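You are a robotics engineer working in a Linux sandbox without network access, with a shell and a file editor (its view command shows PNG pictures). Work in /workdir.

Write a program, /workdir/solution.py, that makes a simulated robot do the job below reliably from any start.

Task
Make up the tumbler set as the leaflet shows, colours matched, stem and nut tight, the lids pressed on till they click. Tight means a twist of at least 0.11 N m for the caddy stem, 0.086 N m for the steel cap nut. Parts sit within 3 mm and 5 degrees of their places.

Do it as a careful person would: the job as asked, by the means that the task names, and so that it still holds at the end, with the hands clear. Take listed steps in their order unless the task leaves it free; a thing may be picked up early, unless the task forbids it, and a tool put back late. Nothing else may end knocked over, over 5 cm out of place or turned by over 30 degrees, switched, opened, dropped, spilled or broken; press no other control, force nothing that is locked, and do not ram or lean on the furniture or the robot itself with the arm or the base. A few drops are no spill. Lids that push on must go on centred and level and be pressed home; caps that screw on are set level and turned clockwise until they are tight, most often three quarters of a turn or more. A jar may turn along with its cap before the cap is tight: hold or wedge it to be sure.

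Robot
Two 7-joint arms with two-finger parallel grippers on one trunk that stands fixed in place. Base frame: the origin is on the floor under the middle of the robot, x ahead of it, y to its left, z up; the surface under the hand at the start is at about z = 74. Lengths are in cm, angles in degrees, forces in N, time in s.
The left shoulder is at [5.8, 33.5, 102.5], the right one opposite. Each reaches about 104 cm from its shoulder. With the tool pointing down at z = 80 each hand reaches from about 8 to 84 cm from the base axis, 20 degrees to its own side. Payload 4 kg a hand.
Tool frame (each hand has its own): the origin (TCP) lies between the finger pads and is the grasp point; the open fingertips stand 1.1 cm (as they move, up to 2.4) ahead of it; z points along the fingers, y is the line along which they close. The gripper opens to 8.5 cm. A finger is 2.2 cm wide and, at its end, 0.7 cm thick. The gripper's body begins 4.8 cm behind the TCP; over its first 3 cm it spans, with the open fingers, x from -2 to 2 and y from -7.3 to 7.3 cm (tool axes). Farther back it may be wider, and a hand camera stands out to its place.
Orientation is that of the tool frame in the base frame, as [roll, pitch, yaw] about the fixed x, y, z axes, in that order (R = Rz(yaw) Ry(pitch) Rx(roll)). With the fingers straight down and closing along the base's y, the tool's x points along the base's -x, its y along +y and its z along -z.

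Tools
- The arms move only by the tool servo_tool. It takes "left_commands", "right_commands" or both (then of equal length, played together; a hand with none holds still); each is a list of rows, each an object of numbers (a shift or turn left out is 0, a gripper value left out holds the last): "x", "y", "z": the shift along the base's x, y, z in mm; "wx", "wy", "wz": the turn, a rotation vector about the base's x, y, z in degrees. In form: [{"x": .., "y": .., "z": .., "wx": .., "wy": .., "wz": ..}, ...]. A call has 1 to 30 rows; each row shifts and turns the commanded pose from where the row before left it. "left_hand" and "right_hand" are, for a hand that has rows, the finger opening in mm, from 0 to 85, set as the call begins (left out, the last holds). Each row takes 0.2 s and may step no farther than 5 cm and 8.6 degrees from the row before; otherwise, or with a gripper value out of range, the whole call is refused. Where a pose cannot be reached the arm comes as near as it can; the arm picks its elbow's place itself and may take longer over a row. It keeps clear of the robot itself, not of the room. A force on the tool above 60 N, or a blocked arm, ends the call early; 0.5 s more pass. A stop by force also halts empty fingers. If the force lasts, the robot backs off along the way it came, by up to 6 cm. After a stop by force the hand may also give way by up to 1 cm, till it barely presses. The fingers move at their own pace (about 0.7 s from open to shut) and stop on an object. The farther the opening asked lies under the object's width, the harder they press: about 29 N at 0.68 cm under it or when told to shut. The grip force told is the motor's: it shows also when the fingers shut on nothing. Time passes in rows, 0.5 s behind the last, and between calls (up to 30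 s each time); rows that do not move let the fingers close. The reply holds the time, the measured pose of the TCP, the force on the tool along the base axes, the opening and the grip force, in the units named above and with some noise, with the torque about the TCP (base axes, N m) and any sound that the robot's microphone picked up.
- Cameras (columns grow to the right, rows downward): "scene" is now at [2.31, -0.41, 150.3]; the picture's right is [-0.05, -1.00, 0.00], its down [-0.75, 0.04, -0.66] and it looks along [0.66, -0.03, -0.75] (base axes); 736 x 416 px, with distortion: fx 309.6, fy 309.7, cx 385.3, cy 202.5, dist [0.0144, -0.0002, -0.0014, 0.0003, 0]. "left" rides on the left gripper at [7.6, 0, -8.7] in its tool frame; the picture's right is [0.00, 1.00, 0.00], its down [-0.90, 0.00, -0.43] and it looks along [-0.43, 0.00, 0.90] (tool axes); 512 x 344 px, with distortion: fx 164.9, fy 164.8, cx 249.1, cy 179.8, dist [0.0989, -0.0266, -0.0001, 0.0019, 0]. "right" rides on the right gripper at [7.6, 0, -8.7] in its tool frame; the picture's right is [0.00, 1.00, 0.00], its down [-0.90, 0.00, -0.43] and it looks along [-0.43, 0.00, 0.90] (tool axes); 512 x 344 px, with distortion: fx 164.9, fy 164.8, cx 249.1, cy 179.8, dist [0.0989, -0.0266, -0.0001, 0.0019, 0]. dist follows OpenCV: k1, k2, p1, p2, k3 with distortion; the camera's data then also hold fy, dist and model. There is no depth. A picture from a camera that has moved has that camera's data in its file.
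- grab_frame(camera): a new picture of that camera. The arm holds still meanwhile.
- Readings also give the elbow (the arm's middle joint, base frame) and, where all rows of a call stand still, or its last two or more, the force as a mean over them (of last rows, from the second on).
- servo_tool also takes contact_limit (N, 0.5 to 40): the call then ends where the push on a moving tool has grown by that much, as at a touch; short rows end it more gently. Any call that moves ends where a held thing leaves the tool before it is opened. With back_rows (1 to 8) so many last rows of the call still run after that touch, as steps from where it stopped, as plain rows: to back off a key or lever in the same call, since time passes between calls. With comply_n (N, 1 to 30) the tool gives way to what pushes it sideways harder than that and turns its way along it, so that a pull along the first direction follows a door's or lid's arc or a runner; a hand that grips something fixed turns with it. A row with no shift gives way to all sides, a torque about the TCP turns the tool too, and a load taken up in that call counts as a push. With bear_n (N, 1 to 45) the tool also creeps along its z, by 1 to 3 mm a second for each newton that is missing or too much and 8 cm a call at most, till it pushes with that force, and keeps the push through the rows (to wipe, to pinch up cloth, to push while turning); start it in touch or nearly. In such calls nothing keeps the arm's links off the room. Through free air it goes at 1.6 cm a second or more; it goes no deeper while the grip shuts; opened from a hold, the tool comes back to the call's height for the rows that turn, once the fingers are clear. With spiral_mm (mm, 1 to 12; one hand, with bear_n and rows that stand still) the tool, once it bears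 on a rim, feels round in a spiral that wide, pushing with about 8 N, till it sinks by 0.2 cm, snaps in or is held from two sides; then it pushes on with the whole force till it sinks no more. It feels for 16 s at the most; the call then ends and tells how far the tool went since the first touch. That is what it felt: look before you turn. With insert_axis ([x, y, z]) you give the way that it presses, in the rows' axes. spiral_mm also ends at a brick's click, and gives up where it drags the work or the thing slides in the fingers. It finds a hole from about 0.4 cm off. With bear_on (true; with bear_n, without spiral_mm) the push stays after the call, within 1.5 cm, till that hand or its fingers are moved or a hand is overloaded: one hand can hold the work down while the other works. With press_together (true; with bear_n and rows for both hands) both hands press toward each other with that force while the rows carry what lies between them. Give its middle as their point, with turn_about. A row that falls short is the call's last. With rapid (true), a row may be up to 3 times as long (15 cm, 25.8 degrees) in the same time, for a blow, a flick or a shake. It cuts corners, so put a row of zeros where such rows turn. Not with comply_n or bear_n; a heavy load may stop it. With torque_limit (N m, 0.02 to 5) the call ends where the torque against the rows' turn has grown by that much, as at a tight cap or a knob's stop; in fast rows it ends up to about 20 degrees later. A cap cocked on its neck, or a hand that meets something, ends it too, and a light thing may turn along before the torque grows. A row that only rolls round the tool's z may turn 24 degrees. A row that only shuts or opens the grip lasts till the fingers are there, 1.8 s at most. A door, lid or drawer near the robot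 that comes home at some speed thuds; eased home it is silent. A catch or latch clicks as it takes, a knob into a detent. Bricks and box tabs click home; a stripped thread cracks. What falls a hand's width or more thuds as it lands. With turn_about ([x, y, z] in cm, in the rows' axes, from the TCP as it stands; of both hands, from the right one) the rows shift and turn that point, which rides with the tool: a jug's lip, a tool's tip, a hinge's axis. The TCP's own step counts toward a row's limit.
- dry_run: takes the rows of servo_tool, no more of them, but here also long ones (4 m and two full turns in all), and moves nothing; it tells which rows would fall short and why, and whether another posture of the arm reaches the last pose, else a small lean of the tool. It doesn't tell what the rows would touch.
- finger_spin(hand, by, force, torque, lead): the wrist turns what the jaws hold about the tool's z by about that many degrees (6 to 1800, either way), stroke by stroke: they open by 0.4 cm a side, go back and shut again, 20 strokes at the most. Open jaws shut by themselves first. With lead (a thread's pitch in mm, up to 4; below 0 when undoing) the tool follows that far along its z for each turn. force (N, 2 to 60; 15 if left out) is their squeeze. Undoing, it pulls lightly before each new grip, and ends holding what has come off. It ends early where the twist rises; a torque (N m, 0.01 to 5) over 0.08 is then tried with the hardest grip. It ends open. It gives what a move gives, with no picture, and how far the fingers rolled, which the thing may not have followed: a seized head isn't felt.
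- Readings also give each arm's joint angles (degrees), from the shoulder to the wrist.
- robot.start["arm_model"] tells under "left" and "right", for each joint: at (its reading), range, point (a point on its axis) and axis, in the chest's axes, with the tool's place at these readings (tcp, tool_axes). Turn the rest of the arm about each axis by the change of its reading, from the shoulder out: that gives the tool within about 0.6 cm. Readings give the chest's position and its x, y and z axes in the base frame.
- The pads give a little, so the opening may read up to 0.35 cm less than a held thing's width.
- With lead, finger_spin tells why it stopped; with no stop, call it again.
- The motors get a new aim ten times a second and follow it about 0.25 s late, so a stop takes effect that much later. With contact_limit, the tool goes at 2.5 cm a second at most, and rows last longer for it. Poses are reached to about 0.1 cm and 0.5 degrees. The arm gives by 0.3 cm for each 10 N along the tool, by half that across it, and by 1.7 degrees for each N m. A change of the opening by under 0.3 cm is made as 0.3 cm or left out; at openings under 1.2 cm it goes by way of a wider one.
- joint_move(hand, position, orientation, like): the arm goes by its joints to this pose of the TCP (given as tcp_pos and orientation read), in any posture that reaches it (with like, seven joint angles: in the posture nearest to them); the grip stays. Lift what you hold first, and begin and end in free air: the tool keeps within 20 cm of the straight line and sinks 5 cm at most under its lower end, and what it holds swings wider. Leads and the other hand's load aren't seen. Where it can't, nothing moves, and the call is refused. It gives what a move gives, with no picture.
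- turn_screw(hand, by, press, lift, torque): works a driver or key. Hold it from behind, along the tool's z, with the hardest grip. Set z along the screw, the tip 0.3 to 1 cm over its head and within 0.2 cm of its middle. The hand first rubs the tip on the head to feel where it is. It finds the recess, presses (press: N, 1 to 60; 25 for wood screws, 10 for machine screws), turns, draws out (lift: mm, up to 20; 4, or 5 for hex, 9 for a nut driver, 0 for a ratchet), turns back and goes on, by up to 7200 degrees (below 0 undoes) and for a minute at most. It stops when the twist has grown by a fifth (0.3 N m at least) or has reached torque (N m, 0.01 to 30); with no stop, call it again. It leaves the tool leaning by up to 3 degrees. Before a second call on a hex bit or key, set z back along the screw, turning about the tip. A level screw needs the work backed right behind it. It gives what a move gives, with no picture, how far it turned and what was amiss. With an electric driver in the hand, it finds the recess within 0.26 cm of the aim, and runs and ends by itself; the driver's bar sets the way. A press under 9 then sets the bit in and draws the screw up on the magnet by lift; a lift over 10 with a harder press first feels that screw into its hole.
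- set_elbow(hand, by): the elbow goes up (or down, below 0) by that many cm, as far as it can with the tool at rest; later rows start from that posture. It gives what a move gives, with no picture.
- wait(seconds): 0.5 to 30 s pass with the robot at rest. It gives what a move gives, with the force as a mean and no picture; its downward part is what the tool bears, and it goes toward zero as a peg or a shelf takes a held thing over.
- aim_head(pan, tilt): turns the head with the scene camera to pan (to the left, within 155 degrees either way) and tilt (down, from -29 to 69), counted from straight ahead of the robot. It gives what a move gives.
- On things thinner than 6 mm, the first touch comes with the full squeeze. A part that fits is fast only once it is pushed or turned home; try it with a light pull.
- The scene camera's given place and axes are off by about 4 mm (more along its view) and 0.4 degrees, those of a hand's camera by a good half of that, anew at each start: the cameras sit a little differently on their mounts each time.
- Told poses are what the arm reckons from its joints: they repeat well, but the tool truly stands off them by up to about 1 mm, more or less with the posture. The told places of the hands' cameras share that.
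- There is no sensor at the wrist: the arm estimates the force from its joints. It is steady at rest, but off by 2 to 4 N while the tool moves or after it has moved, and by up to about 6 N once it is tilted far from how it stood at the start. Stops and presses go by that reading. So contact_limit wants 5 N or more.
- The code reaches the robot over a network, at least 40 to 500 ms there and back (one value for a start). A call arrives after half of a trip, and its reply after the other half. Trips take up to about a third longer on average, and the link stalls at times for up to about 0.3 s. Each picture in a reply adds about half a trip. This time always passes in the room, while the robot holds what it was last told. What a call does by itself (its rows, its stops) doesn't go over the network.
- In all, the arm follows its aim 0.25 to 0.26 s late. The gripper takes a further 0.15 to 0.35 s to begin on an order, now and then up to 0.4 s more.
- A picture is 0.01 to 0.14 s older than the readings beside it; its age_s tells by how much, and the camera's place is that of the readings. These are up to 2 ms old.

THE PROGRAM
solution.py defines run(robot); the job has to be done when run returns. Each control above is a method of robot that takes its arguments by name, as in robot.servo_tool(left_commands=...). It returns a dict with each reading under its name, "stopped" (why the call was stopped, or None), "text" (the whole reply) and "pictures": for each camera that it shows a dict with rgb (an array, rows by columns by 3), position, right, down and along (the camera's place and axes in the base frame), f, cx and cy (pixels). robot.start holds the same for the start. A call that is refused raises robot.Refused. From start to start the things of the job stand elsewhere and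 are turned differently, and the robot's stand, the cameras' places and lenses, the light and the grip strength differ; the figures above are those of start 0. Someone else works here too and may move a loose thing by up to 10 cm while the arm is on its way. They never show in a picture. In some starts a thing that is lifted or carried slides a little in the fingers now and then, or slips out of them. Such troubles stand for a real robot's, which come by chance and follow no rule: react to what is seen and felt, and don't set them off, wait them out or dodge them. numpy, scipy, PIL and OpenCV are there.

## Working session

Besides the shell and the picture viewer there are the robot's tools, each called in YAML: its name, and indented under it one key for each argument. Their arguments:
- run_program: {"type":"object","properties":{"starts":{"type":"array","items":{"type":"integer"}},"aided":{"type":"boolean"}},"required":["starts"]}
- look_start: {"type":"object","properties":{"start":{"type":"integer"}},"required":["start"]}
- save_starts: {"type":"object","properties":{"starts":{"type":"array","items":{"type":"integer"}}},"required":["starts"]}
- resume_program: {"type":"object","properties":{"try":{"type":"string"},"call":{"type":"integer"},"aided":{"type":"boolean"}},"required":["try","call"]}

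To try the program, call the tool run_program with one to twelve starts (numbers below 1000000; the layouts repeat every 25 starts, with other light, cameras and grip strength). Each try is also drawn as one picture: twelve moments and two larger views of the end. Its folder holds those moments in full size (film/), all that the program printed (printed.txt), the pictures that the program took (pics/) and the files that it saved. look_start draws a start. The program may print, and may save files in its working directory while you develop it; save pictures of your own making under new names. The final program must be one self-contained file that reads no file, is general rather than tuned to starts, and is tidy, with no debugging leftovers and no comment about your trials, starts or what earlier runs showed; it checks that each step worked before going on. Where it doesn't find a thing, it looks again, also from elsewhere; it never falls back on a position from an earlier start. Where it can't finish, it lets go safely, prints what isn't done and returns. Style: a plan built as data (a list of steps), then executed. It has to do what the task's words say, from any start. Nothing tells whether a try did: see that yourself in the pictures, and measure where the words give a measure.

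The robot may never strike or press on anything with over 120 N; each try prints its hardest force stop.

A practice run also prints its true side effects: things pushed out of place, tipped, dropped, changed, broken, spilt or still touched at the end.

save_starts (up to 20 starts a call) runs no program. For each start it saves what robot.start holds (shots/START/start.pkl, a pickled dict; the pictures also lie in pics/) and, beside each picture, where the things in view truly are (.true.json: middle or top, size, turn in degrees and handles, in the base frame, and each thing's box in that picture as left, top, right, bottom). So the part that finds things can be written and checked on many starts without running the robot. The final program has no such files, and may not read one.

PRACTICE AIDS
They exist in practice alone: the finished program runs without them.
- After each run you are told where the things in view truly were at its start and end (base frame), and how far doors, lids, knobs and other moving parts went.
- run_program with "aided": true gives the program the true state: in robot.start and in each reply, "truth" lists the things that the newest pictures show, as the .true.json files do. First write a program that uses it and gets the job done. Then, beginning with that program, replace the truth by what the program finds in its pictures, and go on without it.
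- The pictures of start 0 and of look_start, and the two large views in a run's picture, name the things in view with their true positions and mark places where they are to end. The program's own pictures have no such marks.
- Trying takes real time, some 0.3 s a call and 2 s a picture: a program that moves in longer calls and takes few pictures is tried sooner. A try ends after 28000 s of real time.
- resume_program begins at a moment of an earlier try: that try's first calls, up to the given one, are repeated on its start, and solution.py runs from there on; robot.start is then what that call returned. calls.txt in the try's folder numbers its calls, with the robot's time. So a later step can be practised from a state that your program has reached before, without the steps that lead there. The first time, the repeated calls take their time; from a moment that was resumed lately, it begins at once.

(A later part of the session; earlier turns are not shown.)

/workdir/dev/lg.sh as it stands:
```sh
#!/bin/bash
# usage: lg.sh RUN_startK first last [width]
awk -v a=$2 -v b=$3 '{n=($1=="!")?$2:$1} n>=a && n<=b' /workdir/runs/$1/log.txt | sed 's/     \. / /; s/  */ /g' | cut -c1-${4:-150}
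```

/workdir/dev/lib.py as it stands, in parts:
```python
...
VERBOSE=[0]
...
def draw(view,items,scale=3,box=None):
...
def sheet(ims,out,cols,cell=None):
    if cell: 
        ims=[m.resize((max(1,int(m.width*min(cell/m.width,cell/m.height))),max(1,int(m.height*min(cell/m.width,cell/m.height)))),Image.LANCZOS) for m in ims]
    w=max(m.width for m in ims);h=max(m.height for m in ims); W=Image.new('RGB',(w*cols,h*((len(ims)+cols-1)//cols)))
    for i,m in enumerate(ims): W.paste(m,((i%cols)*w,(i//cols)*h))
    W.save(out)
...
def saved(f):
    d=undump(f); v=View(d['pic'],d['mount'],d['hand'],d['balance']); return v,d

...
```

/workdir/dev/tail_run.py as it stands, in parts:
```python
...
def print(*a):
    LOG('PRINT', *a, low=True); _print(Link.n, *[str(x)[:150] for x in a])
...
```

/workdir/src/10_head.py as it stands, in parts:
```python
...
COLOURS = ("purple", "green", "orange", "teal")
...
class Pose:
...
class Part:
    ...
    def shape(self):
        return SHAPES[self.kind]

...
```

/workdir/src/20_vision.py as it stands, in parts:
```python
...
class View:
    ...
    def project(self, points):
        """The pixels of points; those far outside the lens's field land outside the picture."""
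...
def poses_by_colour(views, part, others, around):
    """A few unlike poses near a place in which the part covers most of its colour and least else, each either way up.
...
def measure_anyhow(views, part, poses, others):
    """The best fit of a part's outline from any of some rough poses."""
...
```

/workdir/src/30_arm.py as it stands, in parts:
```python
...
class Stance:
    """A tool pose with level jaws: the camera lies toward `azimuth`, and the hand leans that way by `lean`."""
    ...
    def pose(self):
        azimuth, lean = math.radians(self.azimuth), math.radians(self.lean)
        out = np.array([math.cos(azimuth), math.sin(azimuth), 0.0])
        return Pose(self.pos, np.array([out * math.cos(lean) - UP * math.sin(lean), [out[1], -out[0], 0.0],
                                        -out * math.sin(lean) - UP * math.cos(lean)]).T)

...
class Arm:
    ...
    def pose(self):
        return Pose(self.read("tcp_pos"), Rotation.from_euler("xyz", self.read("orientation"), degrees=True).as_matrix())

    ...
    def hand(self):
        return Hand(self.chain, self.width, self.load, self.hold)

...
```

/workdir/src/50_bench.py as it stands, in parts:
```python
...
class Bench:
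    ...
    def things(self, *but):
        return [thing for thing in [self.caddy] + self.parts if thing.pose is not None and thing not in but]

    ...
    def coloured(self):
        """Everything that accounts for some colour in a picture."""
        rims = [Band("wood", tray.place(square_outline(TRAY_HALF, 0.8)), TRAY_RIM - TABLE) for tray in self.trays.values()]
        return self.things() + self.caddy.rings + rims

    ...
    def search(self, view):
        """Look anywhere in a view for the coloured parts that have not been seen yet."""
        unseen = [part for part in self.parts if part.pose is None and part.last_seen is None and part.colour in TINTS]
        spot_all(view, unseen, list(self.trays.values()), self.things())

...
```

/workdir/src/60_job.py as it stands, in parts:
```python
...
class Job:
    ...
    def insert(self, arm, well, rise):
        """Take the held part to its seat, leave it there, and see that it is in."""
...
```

run_program:
  starts: [1,7,9,12]
  aided: true

```text
start 1: the program crashed; ended at 854 s after 441 calls; force stops 0; side effects: none; picture: runs/036_start1/film.png
truly, at the start (base frame, cm): tumbler caddy middle [66.6, -0.9, 75.6], turned -91.0 degrees; teal silicone boot middle [52.3, 40.3, 75.9], turned -84.0 degrees; teal tumbler middle [68.4, 25.5, 79.3], turned -90.0 degrees; steel straw middle [75.9, -15.4, 81.7], turned -91.0 degrees; orange silicone boot middle [55.6, 29.7, 75.9], turned 47.0 degrees; orange tumbler middle [76.1, 25.5, 79.3], turned -90.0 degrees; steel straw middle [75.8, -20.6, 81.7], turned -91.0 degrees; green silicone boot middle [60.9, 22.5, 75.9], turned -90.0 degrees; green tumbler middle [74.3, 34.8, 79.3], turned -170.0 degrees; steel straw middle [75.7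, -25.8, 81.7], turned -91.0 degrees; purple silicone boot middle [54.5, 17.7, 75.9], turned 5.0 degrees; purple tumbler middle [60.1, 40.4, 79.3], turned 49.0 degrees; steel straw middle [75.5, -31.0, 81.7], turned -91.0 degrees; round caddy grip middle [53.6, -31.6, 75.5], turned 102.0 degrees; teal tumbler lid middle [62.6, -46.1, 74.8], turned 1.0 degrees; orange tumbler lid middle [70.7, -14.8, 75.4], turned -101.0 degrees
truly, at the end (base frame, cm): tumbler caddy middle [58.1, -0.8, 75.6], turned -91.0 degrees; teal silicone boot middle [56.6, 13.1, 76.0], turned 176.0 degrees; teal tumbler middle [68.4, 25.5, 79.3], turned -90.0 degrees; steel straw middle [75.9, -15.4, 81.7], turned -91.0 degrees; orange silicone boot middle [53.6, -5.0, 76.5], turned 51.0 degrees; orange tumbler middle [76.1, 25.5, 79.3], turned -90.0 degrees; steel straw middle [75.8, -20.6, 81.7], turned -91.0 degrees; green silicone boot middle [62.4, -5.3, 76.5], turned 1.0 degrees; green tumbler middle [74.3, 34.8, 79.3], turned -170.0 degrees; steel straw middle [75.7, -25.8, 81.7], turned -91.0 degrees; purple silicone boot middle [62.6, 3.6, 76.5], turned 58.0 degrees; purple tumbler middle [60.1, 40.4, 79.3], turned 49.0 degrees; steel straw middle [75.5, -31.0, 81.7], turned -91.0 degrees; round caddy grip middle [53.6, -31.6, 75.5], turned 102.0 degrees; teal tumbler lid middle [62.6, -46.1, 74.8], turned 1.0 degrees; orange tumbler lid middle [70.7, -14.8, 75.4], turned -101.0 degrees
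 reach
409 FAILED put the near left boot in
Traceback (most recent call last):
  File "solution.py", line 2236, in run
    try: drop(job, *step.arguments, hows[step.arguments[0]][well], rnd)
         ~~~~^^^^^^^^^^^^^^^^^^^^^^^^^^^^^^^^^^^^^^^^^^^^^^^^^^^^^^^^^^
  File "solution.py", line 2192, in drop
    arm = job.fetch(part, seat, rise); room = b.room(part)
  File "solution.py", line 1818, in fetch
    self.find(other)
    ~~~~~~~~~^^^^^^^
  File "solution.py", line 1647, in find
    self.study(part, place)
    ~~~~~~~~~~^^^^^^^^^^^^^
  File "solution.py", line 2220, in _logged_study
    r = _study(job, part, place)
  File "solution.py", line 1622, in study
    self.go(arm, choices)
    ~~~~~~~^^^^^^^^^^^^^^
  File "solution.py", line 1469, in go
    arm.sweep(corners)
    ~~~~~~~~~^^^^^^^^^
  File "solution.py", line 1054, in sweep
    stopped = self.play(stances[:count])["stopped"]
              ~~~~~~~~~^^^^^^^^^^^^^^^^^
  File "solution.py", line 1041, in play
    reply = self.servo(rows, **options)
  File "solution.py", line 1021, in servo
    reply = self.link.call("servo_tool", **{f"{self.side}_commands": rows}, **options)
  File "solution.py", line 2148, in _logged
    r = _call(self, control, **k); Link.n += 1; CLOCK[0] = r.get('clock', CLOCK[0])
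  File "solution.py", line 977, in call
    raise Trouble(f"{control} was refused: {refusal}") from None
<run_path>.Trouble: servo_tool was refused: row 1 steps farther than a row can; nothing moved

During handling of the above exception, another exception occurred:

Traceback (most recent call last):
  File "solution.py", line 2237, in run
    except Trouble as e: LOG('drop trouble', e, low=True); job.back_off()
                                                           ~~~~~~~~~~~~^^
  File "solution.py", line 2068, in back_off
    self.go(arm, [Stance.of(arm.aim).raised(share * rise) for share in (1, 0.7, 0.4, 0)])
    ~~~~~~~^^^^^^^^^^^^^^^^^^^^^^^^^^^^^^^^^^^^^^^^^^^^^^^^^^^^^^^^^^^^^^^^^^^^^^^^^^^^^^
  File "solution.py", line 1469, in go
    arm.sweep(corners)
    ~~~~~~~~~^^^^^^^^^
  File "solution.py", line 1056, in sweep
    raise Trouble(f"the {self.side} hand did not get through: {stopped or 'out of reach'}")
<run_path>.Trouble: the left hand did not get through: out of reach

start 7: the program ran to its end; ended at 1131 s after 555 calls; force stops 0; side effects: none; picture: runs/036_start7/film.png
truly, at the start (base frame, cm): tumbler caddy middle [65.2, -11.9, 75.6], turned -92.0 degrees; teal silicone boot middle [60.6, 27.2, 75.9], turned -98.0 degrees; teal tumbler middle [68.4, 15.5, 79.3], turned -90.0 degrees; steel straw middle [76.4, -26.8, 81.7], turned -91.0 degrees; orange silicone boot middle [53.1, 27.1, 75.9], turned 90.0 degrees; orange tumbler middle [76.1, 15.5, 79.3], turned -90.0 degrees; steel straw middle [76.3, -32.0, 81.7], turned -91.0 degrees; green silicone boot middle [60.9, 12.5, 75.9], turned -90.0 degrees; green tumbler middle [58.6, 19.7, 79.3], turned -88.0 degrees; steel straw middle [76.2, -37.2, 81.7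], turned -91.0 degrees; purple silicone boot middle [53.4, 12.5, 75.9], turned -90.0 degrees; purple tumbler middle [76.0, 25.1, 79.3], turned 134.0 degrees; steel straw middle [76.1, -42.4, 81.7], turned -91.0 degrees; round caddy grip middle [67.1, -55.7, 74.9], turned 163.0 degrees; teal tumbler lid middle [66.2, -39.8, 75.4], turned -48.0 degrees; orange tumbler lid middle [65.5, -28.2, 75.4], turned 40.0 degrees
truly, at the end (base frame, cm): tumbler caddy middle [58.0, -11.8, 75.6], turned -92.0 degrees; teal silicone boot middle [53.8, -7.2, 76.5], turned 158.0 degrees; teal tumbler middle [68.4, 15.5, 79.3], turned -90.0 degrees; steel straw middle [76.4, -26.8, 81.7], turned -91.0 degrees; orange silicone boot middle [53.4, -16.1, 76.5], turned -66.0 degrees; orange tumbler middle [76.1, 15.5, 79.3], turned -90.0 degrees; steel straw middle [76.3, -32.0, 81.7], turned -91.0 degrees; green silicone boot middle [62.3, -16.5, 76.5], turned -17.0 degrees; green tumbler middle [54.7, -0.2, 76.1], turned 79.0 degrees; steel straw middle [76.2, -37.2, 81.7], turned -91.0 degrees; purple silicone boot middle [86.0, -17.2, 76.4], turned -161.0 degrees; purple tumbler middle [61.7, -9.9, 78.5], turned -20.0 degrees; steel straw middle [76.1, -42.4, 81.7], turned -91.0 degrees; round caddy grip middle [67.1, -55.7, 74.9], turned 163.0 degrees; teal tumbler lid middle [66.2, -39.8, 75.4], turned -48.0 degrees; orange tumbler lid middle [65.5, -28.2, 75.4], turned 40.0 degrees
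400 put the far left tumbler in: the right hand does not get to its place
476 put the far left tumbler in: the purple tumbler is not in its seat
503 put the far left tumbler in: the jaws missed the purple tumbler
524 put the far left tumbler in: neither hand can take the purple tumbler
524 put the far left tumbler in: neither hand can take the purple tumbler
524 put the far left tumbler in: neither hand can take the purple tumbler
524 FAILED put the far left tumbler in
555 put the far right tumbler in: neither hand can take the green tumbler
555 put the far right tumbler in: neither hand can take the green tumbler
555 put the far right tumbler in: neither hand can take the green tumbler
555 put the far right tumbler in: neither hand can take the green tumbler
555 put the far right tumbler in: neither hand can take the green tumbler
555 put the far right tumbler in: neither hand can take the green tumbler
555 FAILED put the far right tumbler in

start 9: the program ran to its end; ended at 1341 s after 641 calls; force stops 0; side effects: none; picture: runs/036_start9/film.png
truly, at the start (base frame, cm): tumbler caddy middle [67.0, -1.5, 75.6], turned -88.0 degrees; teal silicone boot middle [60.4, 29.7, 75.9], turned -115.0 degrees; teal tumbler middle [70.4, 25.6, 79.3], turned 83.0 degrees; steel straw middle [74.1, -17.7, 81.7], turned -90.0 degrees; orange silicone boot middle [53.8, 39.6, 75.9], turned -144.0 degrees; orange tumbler middle [76.1, 25.5, 79.3], turned -90.0 degrees; steel straw middle [74.1, -22.9, 81.7], turned -90.0 degrees; green silicone boot middle [60.9, 22.5, 75.9], turned -90.0 degrees; green tumbler middle [66.0, 39.0, 79.3], turned 51.0 degrees; steel straw middle [74.1, -28.1, 81.7], turned -90.0 degrees; purple silicone boot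 middle [53.6, 18.9, 75.9], turned 41.0 degrees; purple tumbler middle [76.1, 36.5, 79.3], turned -90.0 degrees; steel straw middle [74.0, -33.3, 81.7], turned -90.0 degrees; round caddy grip middle [70.4, -46.0, 74.9], turned 16.0 degrees; teal tumbler lid middle [53.5, -44.9, 75.0], turned 145.0 degrees; orange tumbler lid middle [66.2, -17.8, 75.4], turned 92.0 degrees
truly, at the end (base frame, cm): tumbler caddy middle [57.8, -1.5, 75.6], turned -90.0 degrees; teal silicone boot middle [53.4, 2.9, 76.5], turned -77.0 degrees; teal tumbler middle [60.5, -29.2, 76.7], turned -105.0 degrees; steel straw middle [74.1, -17.7, 81.7], turned -90.0 degrees; orange silicone boot middle [53.5, -6.0, 76.5], turned 149.0 degrees; orange tumbler middle [72.8, 0.3, 76.1], turned -90.0 degrees; steel straw middle [74.1, -22.9, 81.7], turned -90.0 degrees; steel straw middle [74.1, -28.1, 81.7], turned -90.0 degrees; purple silicone boot middle [62.1, 2.8, 76.5], turned -27.0 degrees; steel straw middle [74.0, -33.3, 81.7], turned -90.0 degrees; round caddy grip middle [70.4, -46.0, 74.9], turned 16.0 degrees; teal tumbler lid middle [53.5, -44.9, 75.0], turned 145.0 degrees; orange tumbler lid middle [66.2, -17.8, 75.4], turned 92.0 degrees; green tumbler lid middle [53.0, -16.5, 75.4], turned -138.0 degrees; purple tumbler lid middle [53.2, -34.1, 75.4], turned -75.0 degrees; caddy stem middle [57.8, -1.5, 85.5], turned -48.0 degrees
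165 put the far left boot in: the caddy is not where it was
619 put the near right tumbler in: neither hand can take the orange tumbler
619 put the near right tumbler in: neither hand can take the orange tumbler
619 put the near right tumbler in: neither hand can take the orange tumbler
619 put the near right tumbler in: neither hand can take the orange tumbler
619 put the near right tumbler in: neither hand can take the orange tumbler
619 put the near right tumbler in: neither hand can take the orange tumbler
619 FAILED put the near right tumbler in
641 put the near left tumbler in: the left hand finds no free way
641 put the near left tumbler in: the left hand finds no free way
641 put the near left tumbler in: the left hand finds no free way
641 put the near left tumbler in: the left hand finds no free way
641 put the near left tumbler in: the left hand finds no free way
641 put the near left tumbler in: the left hand finds no free way
641 FAILED put the near left tumbler in

start 12: the program ran to its end; ended at 930 s after 476 calls; force stops 0; side effects: none; picture: runs/036_start12/film.png
truly, at the start (base frame, cm): tumbler caddy middle [65.8, -0.6, 75.6], turned -87.0 degrees; teal silicone boot middle [60.9, 33.5, 75.9], turned -90.0 degrees; teal tumbler middle [68.4, 25.5, 79.3], turned -90.0 degrees; steel straw middle [75.1, -18.0, 81.7], turned -90.0 degrees; orange silicone boot middle [53.4, 33.5, 75.9], turned -90.0 degrees; orange tumbler middle [76.1, 25.5, 79.3], turned -90.0 degrees; steel straw middle [75.1, -23.2, 81.7], turned -90.0 degrees; green silicone boot middle [60.9, 22.5, 75.9], turned -90.0 degrees; green tumbler middle [68.5, 35.0, 79.3], turned -179.0 degrees; steel straw middle [75.1, -28.4, 81.7], turned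 -90.0 degrees; purple silicone boot middle [53.4, 22.5, 75.9], turned -90.0 degrees; purple tumbler middle [76.1, 36.5, 79.3], turned -90.0 degrees; steel straw middle [75.1, -33.6, 81.7], turned -90.0 degrees; round caddy grip middle [69.3, -46.0, 74.9], turned -90.0 degrees; teal tumbler lid middle [57.0, -28.7, 75.4], turned -104.0 degrees; orange tumbler lid middle [63.3, -17.8, 75.4], turned -75.0 degrees
truly, at the end (base frame, cm): tumbler caddy middle [58.0, -0.7, 75.6], turned -87.0 degrees; teal silicone boot middle [53.4, 3.6, 76.5], turned 14.0 degrees; teal tumbler middle [68.4, 25.5, 79.3], turned -90.0 degrees; steel straw middle [75.1, -18.0, 81.7], turned -90.0 degrees; orange silicone boot middle [53.8, -5.3, 76.5], turned -132.0 degrees; orange tumbler middle [54.2, 20.2, 79.3], turned 15.0 degrees; steel straw middle [75.1, -23.2, 81.7], turned -90.0 degrees; green silicone boot middle [62.7, -4.9, 76.5], turned -61.0 degrees; green tumbler middle [62.7, -4.9, 80.3], turned -63.0 degrees; steel straw middle [75.1, -28.4, 81.7], turned -90.0 degrees; purple silicone boot middle [62.2, 3.9, 76.5], turned -110.0 degrees; purple tumbler middle [62.2, 3.9, 80.3], turned 134.0 degrees; steel straw middle [75.1, -33.6, 81.7], turned -90.0 degrees; round caddy grip middle [69.3, -46.0, 74.9], turned -90.0 degrees; teal tumbler lid middle [57.0, -28.7, 75.4], turned -105.0 degrees; orange tumbler lid middle [63.3, -17.8, 75.4], turned -75.0 degrees
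474 put the near right tumbler in: the right hand finds no free way
476 put the near right tumbler in: the right hand finds no free way
476 put the near right tumbler in: the right hand finds no free way
476 put the near right tumbler in: the right hand finds no free way
476 put the near right tumbler in: the right hand finds no free way
476 put the near right tumbler in: the right hand finds no free way
476 FAILED put the near right tumbler in
476 put the near left tumbler in: the right hand finds no free way
476 put the near left tumbler in: the right hand finds no free way
476 put the near left tumbler in: the right hand finds no free way
476 put the near left tumbler in: the right hand finds no free way
476 put the near left tumbler in: the right hand finds no free way
476 put the near left tumbler in: the right hand finds no free way
476 FAILED put the near left tumbler in
```

```bash
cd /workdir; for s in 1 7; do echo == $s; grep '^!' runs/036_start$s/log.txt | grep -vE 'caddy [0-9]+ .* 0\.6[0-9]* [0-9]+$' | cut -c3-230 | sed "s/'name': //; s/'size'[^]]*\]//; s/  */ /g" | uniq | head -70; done
```

```text
== 1
89 173 DROP purple boot seat [62.28 4.2 78.11] 0 1.6
106 209 study purple boot [62.55 3.63 75.2 ] [62.55 3.57 76.95] [ 0.04 -0.21 0.98] 0.86 406
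106 209 truth {'purple silicone boot', 'centre': [62.5, 3.6, 77.0], , 'yaw': 47.0, 'tilt': 12, 'foot_top_z': [75.0, 78.9]}
114 224 grip purple boot left [62.98 3.63 79.22 61.12 14.61] 24 [0.86 0. 3.5 ] 3.45 23.4
115 224 load purple boot 0.59 134 [ 0.28 -0.03 -0.15] 8.31
119 230 far 0.75 133 [ 0.18 -0.01 -0.1 ] 4.1
145 296 DROP green boot caddy [67.28 -1.89 83.17] 0 5.6
163 329 study green boot [68.4 1.6 75.25] [67.98 1.49 76.64] [ 0.72 -0.01 0.7 ] 0.81 499
163 329 truth {'green silicone boot', 'centre': [68.0, 1.4, 76.6], , 'yaw': 91.0, 'tilt': 45, 'foot_top_z': [73.8, 79.3]}
177 364 . servo l {'left_hand': 0.0} [68.08, 1.47, 78.27] F [2.9, -0.9, 1.3] w 3.75 24.4 stopped in row 1 (left hand): the held thing left the tool; the commanded pose is now the measured one
177 364 grip green boot left [ 67.92 1.49 78.18 -10.92 -5.4 ] -50 [-1. 0. 2.42] 3.75 24.4
178 364 load green boot 0.41 101 [-0.1 0. -0.16] 44.89
180 374 . servo l [57.85, 18.68, 81.67] F [2.3, -1.6, 1.1] w 0.0 20.4 stopped in row 16 (left hand): the held thing left the tool; the commanded pose is now the measured one
180 374 PRINT put the far right boot in: the green boot slipped out of the fingers
197 404 study green boot [60. 21.6 75.25] [59.62 21.42 75.91] [-0. -0.01 1. ] 0.94 528
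197 404 truth {'green silicone boot', 'centre': [59.6, 21.4, 75.9], , 'yaw': 10.0, 'tilt': 0, 'foot_top_z': [74.6, 77.2]}
211 443 grip green boot right [ 59.53 20.94 78.16 -93.83 24.63] 24 [0.86 0. 3.5 ] 3.45 22.6
239 505 DROP orange boot rim [ 60.31 -12.94 82.29] 0 6.3
256 536 study orange boot [ 60.4 -13.2 75.25] [ 60.26 -13.09 76.26] [-0.01 -0.15 0.99] 0.92 497
256 536 truth {'orange silicone boot', 'centre': [60.2, -13.0, 76.2], , 'yaw': 35.0, 'tilt': 9, 'foot_top_z': [74.4, 78.1]}
270 570 grip orange boot right [ 59.93 -13.38 78.39 -154.57 16.69] 12 [0.42 0. 3.45] 3.51 24.6
271 570 load orange boot 0.41 128 [-0.07 0. -0.05] 4.76
275 577 load orange boot 0.42 128 [-0.06 0.02 0.03] 0.09
279 585 lower orange boot 0.26
300 630 DROP teal boot side [59.83 22.36 79.68] 74 2.3
327 678 . set_e l {'by': 8.219342927276003} [60.38, 23.55, 83.27] F [1.7, 0.7, 1.4] w 8.49 0.1 left hand out of reach, approached as far as the arm can: row 1
329 680 study teal boot [60.4 23.6 75.25] [60.23 23.39 75.94] [-0.01 -0. 1. ] 0.91 532
329 680 truth {'teal silicone boot', 'centre': [60.2, 23.4, 75.9], , 'yaw': 165.0, 'tilt': 0, 'foot_top_z': [74.6, 77.2]}
331 685 . set_e l {'by': 8.259104168817359} [60.39, 23.63, 83.28] F [1.4, -0.3, 1.0] w 8.49 0.2 left hand out of reach, approached as far as the arm can: row 1
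344 709 grip teal boot left [ 59.94 23.5 78.08 158.42 12.51] 12 [0.42 0. 3.45] 3.48 23.1
347 715 . servo l [54.34, 6.88, 81.53] F [2.1, 0.8, -0.3] w 0.72 1.7 stopped in row 9 (left hand): the held thing left the tool; the commanded pose is now the measured one
347 715 PRINT put the near left boot in: the teal boot slipped out of the fingers
369 750 . set_e l {'by': 10.285047072603788} [58.57, 13.75, 83.25] F [2.0, -1.9, 0.4] w 8.49 0.0 left hand out of reach, approached as far as the arm can: row 1
370 751 . servo l [58.51, 13.95, 83.19] F [2.1, -0.9, 0.7] w 8.49 0.0 left hand out of reach, approached as far as the arm can: row 1 (row 1: joint 6, 7 at its end (1 is at the shoulder); short by 0.2 cm and 6.0 degrees)
371 752 . set_e l {'by': 14.667696650422258} [58.52, 13.92, 83.22] F [1.9, -0.9, 1.0] w 8.49 0.0 left hand out of reach, approached as far as the arm can: row 1
371 752 PRINT put the near left boot in: servo_tool was refused: row 1 steps farther than a row can; nothing moved
372 754 . set_e l {'by': 13.988340189972405} [58.51, 13.94, 83.19] F [1.8, -0.8, 1.1] w 8.49 0.0 left hand out of reach, approached as far as the arm can: row 1
373 755 . servo l [58.3, 14.02, 86.62] F [2.4, -1.4, 0.6] w 8.49 0.0 left hand out of reach, approached as far as the arm can: row 2 (row 2: joint 6, 7 at its end (1 is at the shoulder); short by 3.4 cm and 0.0 degrees)
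373 755 PRINT put the near left boot in: the left hand did not get through: out of reach
374 756 . set_e l {'by': 13.544033468508161} [58.3, 14.02, 86.58] F [2.5, -1.3, 0.6] w 8.49 0.0 left hand out of reach, approached as far as the arm can: row 1
375 757 . servo l [58.15, 14.17, 88.81] F [1.9, -0.6, 1.7] w 8.49 0.0 left hand out of reach, approached as far as the arm can: row 1 (row 1: joint 6, 7 at its end (1 is at the shoulder); short by 1.2 cm and 1.0 degrees)
376 758 . set_e l {'by': 12.316163496582575} [58.17, 14.19, 88.8] F [2.1, -0.5, 1.7] w 8.49 0.0 left hand out of reach, approached as far as the arm can: row 1
377 759 . servo l [58.16, 14.29, 89.15] F [2.4, -0.9, 0.3] w 8.49 0.1 left hand out of reach, approached as far as the arm can: row 1 (row 1: joint 6, 7 at its end (1 is at the shoulder); short by 1.0 cm and 1.0 degrees)
378 760 . servo l [58.07, 14.27, 89.33] F [2.8, -0.4, -0.9] w 8.49 0.0 left hand out of reach, approached as far as the arm can: row 1 (row 1: joint 6, 7 at its end (1 is at the shoulder); short by 0.7 cm and 1.0 degrees)
379 761 . servo l [58.06, 14.25, 89.42] F [3.8, -0.9, -0.1] w 8.49 0.1 left hand out of reach, approached as far as the arm can: row 1 (row 1: joint 6, 7 at its end (1 is at the shoulder); short by 0.6 cm and 1.0 degrees)
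379 761 PRINT put the near left boot in: the left hand does not get to its place
380 762 . set_e l {'by': 12.32485676842397} [58.06, 14.26, 89.42] F [3.7, -0.8, -0.1] w 8.49 0.1 left hand out of reach, approached as far as the arm can: row 1
382 764 . set_e l {'by': 9.507263577204924} [58.6, 12.69, 91.9] F [0.7, -1.4, 0.2] w 8.49 0.1 left hand out of reach, approached as far as the arm can: row 1
405 803 . set_e l {'by': 10.078835916659443} [58.55, 13.72, 83.26] F [1.4, -2.2, 0.5] w 8.49 0.1 left hand out of reach, approached as far as the arm can: row 1
406 804 . servo l [58.5, 13.9, 83.22] F [2.8, -0.7, 2.2] w 8.49 0.0 left hand out of reach, approached as far as the arm can: row 1 (row 1: joint 6, 7 at its end (1 is at the shoulder); short by 0.2 cm and 6.0 degrees)
407 805 . set_e l {'by': 14.666054904343923} [58.51, 13.86, 83.27] F [3.0, -0.4, 0.5] w 8.49 0.1 left hand out of reach, approached as far as the arm can: row 1
407 805 PRINT put the near left boot in: servo_tool was refused: row 1 steps farther than a row can; nothing moved
408 807 . set_e l {'by': 14.117062079448303} [58.5, 13.88, 83.24] F [2.8, -0.4, 0.5] w 8.49 0.0 left hand out of reach, approached as far as the arm can: row 1
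409 808 . servo l [58.32, 14.03, 86.64] F [2.8, -2.2, -1.0] w 8.49 0.0 left hand out of reach, approached as far as the arm can: row 2 (row 2: joint 6, 7 at its end (1 is at the shoulder); short by 3.4 cm and 0.0 degrees)
409 808 PRINT put the near left boot in: the left hand did not get through: out of reach
409 808 PRINT FAILED put the near left boot in
410 809 . set_e l {'by': 13.537757386195196} [58.33, 14.02, 86.61] F [2.9, -2.1, -1.2] w 8.49 0.0 left hand out of reach, approached as far as the arm can: row 1
434 849 . set_e l {'by': 9.81550566526731} [58.58, 13.76, 83.23] F [2.4, -1.4, -0.7] w 8.49 0.1 left hand out of reach, approached as far as the arm can: row 1
435 850 . servo l [58.49, 13.93, 83.22] F [1.4, -1.3, 0.9] w 8.49 0.0 left hand out of reach, approached as far as the arm can: row 1 (row 1: joint 6, 7 at its end (1 is at the shoulder); short by 0.2 cm and 6.0 degrees)
436 852 . set_e l {'by': 14.714984695560716} [58.5, 13.89, 83.26] F [1.3, -1.6, 0.8] w 8.49 0.0 left hand out of reach, approached as far as the arm can: row 1
436 852 drop trouble servo_tool was refused: row 1 steps farther than a row can; nothing moved
437 853 . set_e l {'by': 14.185517799633104} [58.49, 13.91, 83.24] F [1.3, -1.6, 0.8] w 8.49 0.0 left hand out of reach, approached as far as the arm can: row 1
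438 854 . servo l [58.39, 14.04, 85.57] F [0.8, -0.5, -1.0] w 8.49 0.1 left hand out of reach, approached as far as the arm can: row 1 (row 1: joint 6, 7 at its end (1 is at the shoulder); short by 1.2 cm and 0.0 degrees)
== 7
48 86 gone? green tumbler 0.28 5
72 125 study green tumbler [62. 20.8 75.25] [58.62 19.63 79.32] [-0.01 -0. 1. ] 0.81 392
72 125 truth {'green tumbler', 'centre': [58.6, 19.7, 79.3], , 'yaw': -88.0, 'tilt': 0, 'foot_top_z': [74.6, 84.1]}
106 192 DROP purple boot seat [62.53 -7. 78.55] 0 2.0
120 218 study purple boot [62.65 -7.43 75.2 ] [62.65 -7.45 76.8 ] [ 0. -0.16 0.99] 0.93 363
120 218 truth {'purple silicone boot', 'centre': [62.7, -7.6, 76.8], , 'yaw': -168.0, 'tilt': 9, 'foot_top_z': [75.1, 78.6]}
129 237 grip purple boot right [62.65 -7.35 79.07 90.47 8.84] 18 [0.64 0. 3.49] 3.32 26.5
134 243 load purple boot 0.42 122 [-0.03 0.01 0.01] 0.4
134 243 far 0.86 143 [ 0.3 0.01 -0.46] 8.05
153 283 DROP green boot caddy [50.2 -2.99 81.41] 0 3.9
172 316 study green boot [51.2 -0.4 75.25] [50.15 -0.24 76.5 ] [-0. 1. 0.01] 0.78 330
172 316 truth {'green silicone boot', 'centre': [50.2, -0.4, 76.5], , 'yaw': 180.0, 'tilt': 90, 'foot_top_z': [73.6, 79.4]}
185 347 grip green boot left [ 50.19 1.93 77.3 -89.95 -59.61] 30 [1.09 0. 3.47] 3.32 29.6
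193 362 put down green boot [54. 10.34 74.6 ] 0 [ 53.28 10.53 78.42 170. 29.91]
237 456 DROP orange boot side [57.28 11.68 79.8 ] 73 2.4
257 493 study orange boot [58. 11.6 75.25] [57.99 11.62 75.92] [-0.01 0. 1. ] 0.93 530
257 493 truth {'orange silicone boot', 'centre': [58.0, 11.7, 75.9], , 'yaw': -71.0, 'tilt': 0, 'foot_top_z': [74.6, 77.2]}
272 527 grip orange boot right [ 57.73 11.63 78.05 -141.03 12.44] 12 [0.42 0. 3.45] 3.44 19.0
279 541 lower orange boot 0.45
298 582 DROP teal boot rim [68.54 3.42 81.09] 0 5.8
318 622 study teal boot [68.8 3.2 75.25] [68.52 3.33 76.04] [-0.01 -0.36 0.93] 0.9 506
318 622 truth {'teal silicone boot', 'centre': [68.5, 3.4, 76.0], , 'yaw': -3.0, 'tilt': 21, 'foot_top_z': [73.9, 78.2]}
332 658 grip teal boot right [ 68.53 2.51 77.97 -80.97 32.61] 12 [0.42 0. 3.45] 3.35 26.9
363 726 DROP purple tumbler seat [62.2 -7.84 83.5 ] 0 3.1
378 755 study purple tumbler [62.58 -7.34 75.6 ] [71.42 -8.4 76.44] [-0.69 -0.72 0.09] 0.59 337
378 755 truth {'purple tumbler', 'centre': [72.8, -7.0, 76.2], , 'yaw': -47.0, 'tilt': 91, 'foot_top_z': [73.6, 78.7]}
391 787 grip purple tumbler right [ 70.79 -9.11 77.77 46.45 -14.77] 70 [5.17 0. 3.19] 4.12 29.3
397 799 put down purple tumbler [54. 10.32 74.6 ] -11 [ 53.09 10.66 81.1 160. 59.61]
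400 804 PRINT put the far left tumbler in: the right hand does not get to its place
405 810 load purple tumbler 0.33 52 [ 0.13 -0. 0.01] 10.29
405 810 far 0.88 56 [0.74 0.03 0.04] 3.55
405 810 put down purple tumbler [54. 10.32 74.6 ] -11 [ 53.87 10.35 81.21 160. 45.24]
414 825 sight purple tumbler [0. 0. 0.] 0.0 0
434 867 study purple tumbler [ 84. -16. 75.25] [ 85.8 -17.33 78.04] [ 0.69 0.1 -0.72] 0.29 278
434 867 truth {'purple tumbler', 'centre': [52.2, 10.8, 79.3], , 'yaw': -6.0, 'tilt': 180, 'foot_top_z': [74.6, 84.1]}
451 902 study purple tumbler [54.8 11.6 75.25] [52.17 10.79 79.51] [0.01 0.01 1. ] 0.73 392
451 902 truth {'purple tumbler', 'centre': [52.2, 10.8, 79.3], , 'yaw': -6.0, 'tilt': 180, 'foot_top_z': [74.6, 84.1]}
463 930 grip purple tumbler right [ 52.11 11.06 83.63 115.42 10.52] 10 [1.41 0. 8.75] 4.12 29.3
473 947 lower purple tumbler 0.64
476 949 fitted purple tumbler [-0.04 -0.1 0.02] 0.1 0.4 90
476 949 PRINT put the far left tumbler in: the purple tumbler is not in its seat
489 977 study purple tumbler [62.63 -6.87 75.6 ] [ 61.42 -10.75 82.83] [-0.01 -0.02 -1. ] 0.52 231
489 977 truth {'purple tumbler', 'centre': [61.6, -9.9, 78.5], , 'yaw': -20.0, 'tilt': 107, 'foot_top_z': [74.7, 82.3]}
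503 1018 grip purple tumbler left [ 61.94 -9.37 82.9 -110.56 -61.24] 120 [ 4.76 0. -1.04] 0.0 21.2
503 1018 PRINT put the far left tumbler in: the jaws missed the purple tumbler
504 1019 . servo l [61.91, -9.31, 83.96] F [1.1, -0.6, 0.4] w 0.0 24.0 stopped in row 2 (left hand): the held thing left the tool; the commanded pose is now the measured one
524 1060 study purple tumbler [ 84. -17.2 75.25] [ 85.57 -16.48 78.57] [ 0.41 -0.16 -0.9 ] 0.49 286
524 1060 truth {'purple tumbler', 'centre': [61.7, -9.9, 78.5], , 'yaw': -20.0, 'tilt': 106, 'foot_top_z': [74.8, 82.3]}
524 1060 PRINT put the far left tumbler in: neither hand can take the purple tumbler
524 1060 PRINT FAILED put the far left tumbler in
532 1086 grip green tumbler right [ 58.61 19.59 83.52 -88.16 25.68] 26 [3.61 0. 8.21] 4.19 29.6
536 1098 DROP green tumbler caddy [61.23 -6.41 84.69] 0 3.6
555 1131 study green tumbler [56. -0.4 75.25] [54.74 -0.19 76.22] [-0.98 0.21 -0.03] 0.84 287
555 1131 truth {'green tumbler', 'centre': [54.7, -0.2, 76.1], , 'yaw': 79.0, 'tilt': 90, 'foot_top_z': [73.2, 79.0]}
555 1131 PRINT put the far right tumbler in: neither hand can take the green tumbler
555 1131 PRINT FAILED put the far right tumbler in
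```

```bash
cd /workdir; cat > dev/br2.sh <<'EOF'
#!/bin/bash
# usage: br2.sh RUN_startK [width] [lines]
grep '^!' /workdir/runs/$1/log.txt | grep -vE 'caddy [0-9]+ .* 0\.6[0-9]* [0-9]+$|press .* True|stroke .* grip|fitted (nut|.* lid) .* 0\.[5-9][0-9]* [0-9]+$' | cut -d' ' -f2,4- | sed -E "s/\{'name'.*'centre': (\[[^]]*\]).*'tilt': ([0-9]+).*/\1 \2/; s/\{'name'.*'centre': (\[[^]]*\]).*/\1/; s/  +/ /g; s/\[ /[/g; s/; the commanded pose is now the measured one//; s/approached as far as the arm can//; s/PRINT put the//" | uniq | cut -c1-${2:-130} | head -${3:-70}
EOF
for s in 9 12; do echo == $s; bash dev/br2.sh 036_start$s; done; bash dev/lg.sh 036_start1 355 371 210
```

```text
== 9
89 DROP purple boot caddy [52.74 7.75 82.6 ] 0 5.1
109 study purple boot [49.6 13.2 75.25] [49.4 13.38 76.11] [0.19 0.18 -0.96] 0.75 237
109 truth [49.4, 13.3, 75.9] 165
120 grip purple boot left [49.8 13.8 76.66 -126.69 -44.51] 120 [1.13 0. 0.13] 3.44 24.8
121 load purple boot 0.0 0 [0. 0. 0.] 164.48
128 load purple boot 0.0 0 [0. 0. 0.] 80.11
128 far 0.75 4 [-0.63 0. -1.53] 64.12
128 put down purple boot [54. 18.66 74.6 ] -80 [53.65 18.24 77.85 -130. 40. ]
148 study purple boot [55.2 18.4 75.25] [55.17 18.33 77.2 ] [-0.64 -0.77 0.04] 0.64 403
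148 truth [55.1, 18.3, 77.1] 90
158 grip purple boot left [53.76 16.39 78.11 49.97 -57.06] 30 [1.09 0. 3.47] 3.48 25.5
159 load purple boot 0.4 130 [-0.07 -0.04 -0.09] 88.03
165 load purple boot 0.42 129 [-0.02 -0.01 -0.01] 0.15
165 far 0.69 114 [-0.2 -0. 0.77] 17.91
165  far left boot in: the caddy is not where it was
180 put down purple boot [72. 0.27 74. ] -15 [71.06 0.83 77.37 150. 32.15]
190 sight purple boot [-0.16 -0.29 0. ] 0.0 0.49
206 study purple boot [71.6 0. 75.25] [71.84 0.04 75.48] [-0.07 0.09 -0.99] 0.82 219
206 truth [71.8, 0.0, 75.3] 180
217 grip purple boot left [71.46 0.33 76.1 147.61 33.71] -140 [-0.84 0. -0.21] 3.37 25.4
218 load purple boot 0.31 45 [0.01 0. -0.01] 174.22
223 put down purple boot [72. 0.27 74. ] 100 [71.99 1.25 77.32 -90. -39.83]
241 study purple boot [72. 4.8 75.25] [71.95 4.67 75.47] [0. 0. 1.] 0.89 528
241 truth [72.0, 4.7, 75.3] 0
249 grip purple boot left [71.82 4.92 77.62 110.97 12.46] 12 [0.42 0. 3.45] 3.44 25.6
281 DROP green boot side [56.28 -26.9 79.12] 75 1.8
300 study green boot [55.6 -26. 75.25] [55.25 -25.61 75.96] [-0. 0. 1.] 0.94 529
300 truth [55.3, -25.7, 75.9] 0
309 grip green boot right [55.46 -25.79 78.11 -46.53 12.03] 12 [0.42 0. 3.45] 3.4 26.8
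336 DROP orange boot rim [67.19 15.37 82.66] 0 6.8
354 study orange boot [67.6 15.6 75.25] [67.16 15.4 76.46] [-0. 0.18 0.98] 0.82 518
354 truth [67.2, 15.5, 76.3] 11
362 grip orange boot left [66.98 15.57 78.62 -128.98 4.09] 12 [0.42 0. 3.45] 3.51 25.1
363 load orange boot 0.44 129 [-0.03 -0.04 0.06] 9.2
371 lower orange boot 0.31
387 DROP teal boot seat [52.64 1.6 78.78] 0 2.3
403 study teal boot [53.36 2.89 75.2 ] [52.95 2.1 77.46] [0.21 0.34 0.92] 0.78 461
403 truth [52.9, 2.1, 77.3] 25
412 grip teal boot left [53.45 3.16 79.31 78.05 34.91] 12 [0.42 0. 3.45] 3.51 23.0
413 load teal boot 0.46 122 [-0.33 -0.02 0.07] 18.72
418 far 0.77 134 [0.32 -0.04 -0.45] 1.56
439 DROP purple tumbler side [58.89 20.31 82. ] 71 3.9
459 study purple tumbler [58.8 19.6 75.25] [57.65 18.43 77.01] [-0.67 -0.74 0.05] 0.83 352
459 truth [57.6, 18.4, 76.9] 87
471 grip purple tumbler left [54.81 15.37 77.61 48.01 -56.65] 30 [4.14 0. 7.96] 4.11 27.0
481 lower purple tumbler 1.38
488 lower purple tumbler 1.0
490 fitted purple boot [-0.09 0.14 -0.05] 0.1 0.38 69
492 lower purple tumbler 1.41
494 fitted purple boot [0.09 -0.15 0.05] 0.3 0.43 68
497 lower purple tumbler 1.27
499 fitted purple boot [-0.02 -0.1 0.01] 0.2 0.47 64
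523 DROP green tumbler seat [63.11 -6.14 83.81] 0 3.4
543 study green tumbler [62.59 -5.59 75.6 ] [60.61 -5.13 81.44] [-0.53 0.14 0.84] 0.82 247
543 truth [60.6, -5.1, 81.3] 32
555 grip green tumbler right [60.23 -5.16 83.37 155.38 -7.21] -40 [-3.54 0. 5.52] 4.25 25.3
560 put down green tumbler [54. 18.52 74.6 ] 8 [54.31 17.97 81.21 120. -31.8 ]
604 DROP orange tumbler caddy [66.44 0.36 86.61] 0 5.6
619 study orange tumbler [72.8 0.4 75.25] [73.02 0.35 76.33] [1. 0.02 0. ] 0.92 263
619 truth [72.8, 0.3, 76.1] 90
619 truth [66.2, -17.8, 75.4] 0
619  near right tumbler in: neither hand can take the orange tumbler
619 PRINT FAILED put the near right tumbler in
625 sight teal tumbler [0.49 0.52 0. ] 0.0 0.86
637 DROP teal tumbler side [63.04 -29.66 80.94] 68 2.6
641  near left tumbler in: the left hand finds no free way
641 PRINT FAILED put the near left tumbler in
== 12
89 DROP purple boot seat [62.31 3.46 78.55] 0 2.1
106 study purple boot [62.22 3.92 75.2 ] [62.24 3.98 76.43] [-0.01 -0.03 1. ] 0.8 346
106 truth [62.2, 3.9, 76.5] 0
122 load green boot 0.41 138 [0.2 -0.01 0. ] 0.13
127 DROP green boot caddy [53.14 -2.51 83.37] 0 5.9
148 study green boot [53.2 -2.8 75.25] [53.22 -2.58 77.48] [-0. 0. 1.] 0.89 508
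148 truth [53.2, -2.5, 77.4] 0
159 grip green boot right [52.77 -2.64 79.64 -172.62 18.72] 18 [0.64 0. 3.49] 3.51 19.9
168 lower green boot 0.65
190 DROP orange boot rim [54.12 -16.07 80.04] 0 4.1
209 study orange boot [54.4 -16.4 75.25] [54.03 -16.19 76.22] [-0.01 -0.14 0.99] 0.91 508
209 truth [54.0, -16.2, 76.2] 9
222 grip orange boot right [53.81 -16.68 78.33 -152.54 16.41] 12 [0.42 0. 3.45] 3.6 25.9
223 load orange boot 0.57 129 [0.19 0.04 -0.2 ] 3.99
230 lower orange boot 0.22
249 DROP teal boot side [61.28 30.05 80.32] 66 2.9
271 study teal boot [62.4 29.2 75.25] [62.05 28.86 75.91] [-0. 0. 1.] 0.77 530
271 truth [62.0, 28.9, 75.9] 0
282 grip teal boot left [61.71 28.96 78.06 169.22 12.89] 12 [0.42 0. 3.45] 3.6 19.0
308 DROP purple tumbler side [60.24 26.89 81.99] 70 3.8
328 study purple tumbler [60. 26.4 75.25] [59.15 24.99 76.72] [-0.49 -0.87 0.01] 0.78 316
328 truth [59.1, 24.9, 76.7] 90
340 grip purple tumbler left [57.01 21.24 77.1 60.4 -59.82] 30 [4.14 0. 7.96] 4.21 29.1
346 load purple tumbler 0.76 89 [-0.25 -0.03 -0.03] 1.17
369 DROP green tumbler caddy [56.88 6.94 86.64] 0 5.7
389 study green tumbler [57.2 5.6 75.25] [56.78 7.1 80.85] [0.01 -0.01 1. ] 0.74 371
389 truth [56.8, 7.0, 80.8] 0
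401 grip green tumbler right [56.87 6.9 84.98 -41.44 11.31] 10 [1.41 0. 8.75] 4.12 30.0
428 DROP orange tumbler side [59.59 27.93 79.9 ] 88 3.1
448 study orange tumbler [60. 30. 75.25] [59.96 30.43 76.67] [0.03 -1. 0. ] 0.82 310
448 truth [59.9, 30.7, 76.7] 90
448 truth [63.3, -17.8, 75.4] 0
457 grip orange tumbler left [59.99 29.71 77.63 -88.27 0.06] -90 [-5.5 0. 0.91] 4.15 29.3
458 load orange tumbler 0.19 58 [-0.08 0. 0.04] 90.18
464 put down orange tumbler [54. 19.28 74.6 ] 11 [54.15 20.04 80.49 -100. -79.43]
474 sight orange tumbler [0. 0. 0.] 0.0 0
474  near right tumbler in: the right hand finds no free way
476  near right tumbler in: the right hand finds no free way
476 PRINT FAILED put the near right tumbler in
476 drop trouble the right hand finds no free way
476  near left tumbler in: the right hand finds no free way
476 PRINT FAILED put the near left tumbler in
 355 728 servo l [54.95, 14.2, 83.23] F [1.0, 1.2, 0.0] w 0.0 19.5 
 356 729 servo l [54.95, 14.21, 83.22] F [1.2, 1.1, 0.1] w 0.0 19.8 
 357 731 servo l {'left_hand': 85.0} [54.95, 14.21, 83.22] F [1.1, 1.3, 0.0] w 8.49 0.1 
 358 731 route left [[55, 14, 83, 150, 15], [58, 15, 91, 247, 0], [58, 12, 83, 315, 15]]
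 359 734 servo l [56.91, 14.88, 88.35] F [0.8, -0.6, 0.5] w 8.49 0.2 
 360 736 set_e l {'by': 6.383808090872023} [56.91, 14.89, 88.4] F [1.3, 0.0, 0.3] w 8.49 0.0 
 361 739 servo l [57.98, 13.66, 87.34] F [1.5, 0.0, 0.9] w 8.49 0.1 
 362 740 set_e l {'by': 4.341740517811772} [57.99, 13.6, 87.37] F [2.1, -0.3, 0.2] w 8.49 0.0 
 363 742 servo l [58.3, 11.75, 83.19] F [0.8, -1.4, 0.2] w 8.49 0.1 
 364 744 servo l [58.3, 11.75, 83.21] F [0.5, -1.6, 0.2] w 8.49 0.0 
 365 744 route left [[58, 12, 83, -45, 15], [59, 14, 83, 30, 15]]
 366 746 servo l [58.55, 13.24, 83.23] F [2.1, -1.1, 1.0] w 8.49 0.1 
 367 748 set_e l {'by': 3.2685825677567806} [58.51, 13.2, 83.26] F [2.5, -1.2, 0.4] w 8.49 0.1 
 368 749 servo l [58.58, 13.74, 83.27] F [2.3, -1.9, -0.4] w 8.49 0.0 
! 369 750 set_e l {'by': 10.285047072603788} [58.57, 13.75, 83.25] F [2.0, -1.9, 0.4] w 8.49 0.0 left hand out of reach, approached as far as the arm can: row 1
! 370 751 servo l [58.51, 13.95, 83.19] F [2.1, -0.9, 0.7] w 8.49 0.0 left hand out of reach, approached as far as the arm can: row 1 (row 1: joint 6, 7 at its end (1 is at the shoulder); short by 0.2 cm and 6.
! 371 752 set_e l {'by': 14.667696650422258} [58.52, 13.92, 83.22] F [1.9, -0.9, 1.0] w 8.49 0.0 left hand out of reach, approached as far as the arm can: row 1
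! 371 752 PRINT put the near left boot in: servo_tool was refused: row 1 steps farther than a row can; nothing moved
 371 752 route left [[59, 14, 83, 17, 15], [59, 14, 90, 17, 15]]
```

```bash
cd /workdir; export OMP_NUM_THREADS=1
cat > dev/t_study.py <<'EOF'
# usage: t_study.py pattern dirs...   re-runs the logged studies offline
import sys,re,os; sys.path.insert(0,'/workdir/dev')
from lib import *
import lib; lib.KINDS+=('Band',)
def studies(dirs,pat='.'):
    for d in dirs:
        for l in open(d+'/log.txt'):
            m=re.match(r'! (\d+) \d+ study (.*?) \[(.*?)\]',l)
            if m and re.search(pat,f'{d[-2:]}:{m[1]} {m[2]}'):
                n=int(m[1]); fs=sorted(f for f in glob.glob(d+'/v*.pkl') if int(os.path.basename(f)[1:-4])<=n)[-3:]
                vs=[saved(f) for f in fs]; vs=[x for x in vs if x[0].hand[0].pos[2]<99]; b=vs[-1][1]['bench']
                p=[q for q in b.parts if q.name==m[2] and q.pose is None][0]; tr=None
                for t in vs[-1][1]['truth'] or []:
                    if t['name'].endswith(p.kind) and (p.colour in t['name'] or p.colour not in COLOURS): tr=t
                yield f'{d[-10:]}:{n} {p.name}',[v for v,_ in vs],b,p,np.array(m[3].split(),float),tr
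if __name__=='__main__':
    ims=[]; VERBOSE[0]='-v' in sys.argv
    for name,views,b,p,place,tr in studies([a for a in sys.argv[2:] if a!='-v'],sys.argv[1]):
        fit=measure_anyhow(views,p,poses_by_colour(views,p,b.coloured(),place)+[Pose(place)],b.things()); p.pose=fit.pose
        print(name,'err',tr and p.middle-tr['centre'],'axis',fit.pose.axis,round(fit.pose.tilt),tr and tr.get('tilt'),round(fit.support,2),fit.points,flush=True)
        for v in views:
            c=v.project(p.middle); r=18+v.focal[0]*p.shape.height*.6/np.linalg.norm(v.eye-p.middle)
            ims.append(draw(v,[(p,fit.pose,b.things(p))],3,(c[0]-r,c[1]-r,c[0]+r,c[1]+r)))
    sheet(ims[:30],'/tmp/a.png',6,cell=210)
EOF
python dev/t_study.py 't7:(172|378|451|489|555)|t9:(148|459|619)|12:(328|448)' runs/036_start7 runs/036_start9 runs/036_start12
```

```text
036_start7:172 green boot err [-0.05  0.16  0.  ] axis [-0.    1.    0.01] 89 90 0.78 330
036_start7:378 purple tumbler err [-1.38 -1.4   0.23] axis [-0.69 -0.72  0.09] 85 91 0.59 337
036_start7:451 purple tumbler err [-0.03 -0.01  0.21] axis [0.01 0.01 1.  ] 1 180 0.73 392
036_start7:489 purple tumbler err [ 0.02 -0.03 -0.07] axis [ 0.25  0.89 -0.37] 112 107 0.83 193
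036_start7:555 green tumbler err [0.04 0.01 0.12] axis [-0.98  0.21 -0.03] 92 90 0.84 287
036_start9:148 purple boot err [0.07 0.03 0.1 ] axis [-0.64 -0.77  0.04] 88 90 0.64 403
036_start9:459 purple tumbler err [0.05 0.03 0.11] axis [-0.67 -0.74  0.05] 87 87 0.83 352
036_start9:619 orange tumbler err [0.22 0.05 0.23] axis [1.   0.02 0.  ] 90 90 0.92 263
36_start12:328 purple tumbler err [0.05 0.09 0.02] axis [-0.49 -0.87  0.01] 89 90 0.78 316
36_start12:448 orange tumbler err [ 0.06 -0.27 -0.03] axis [ 0.03 -1.    0.  ] 90 90 0.82 310
```

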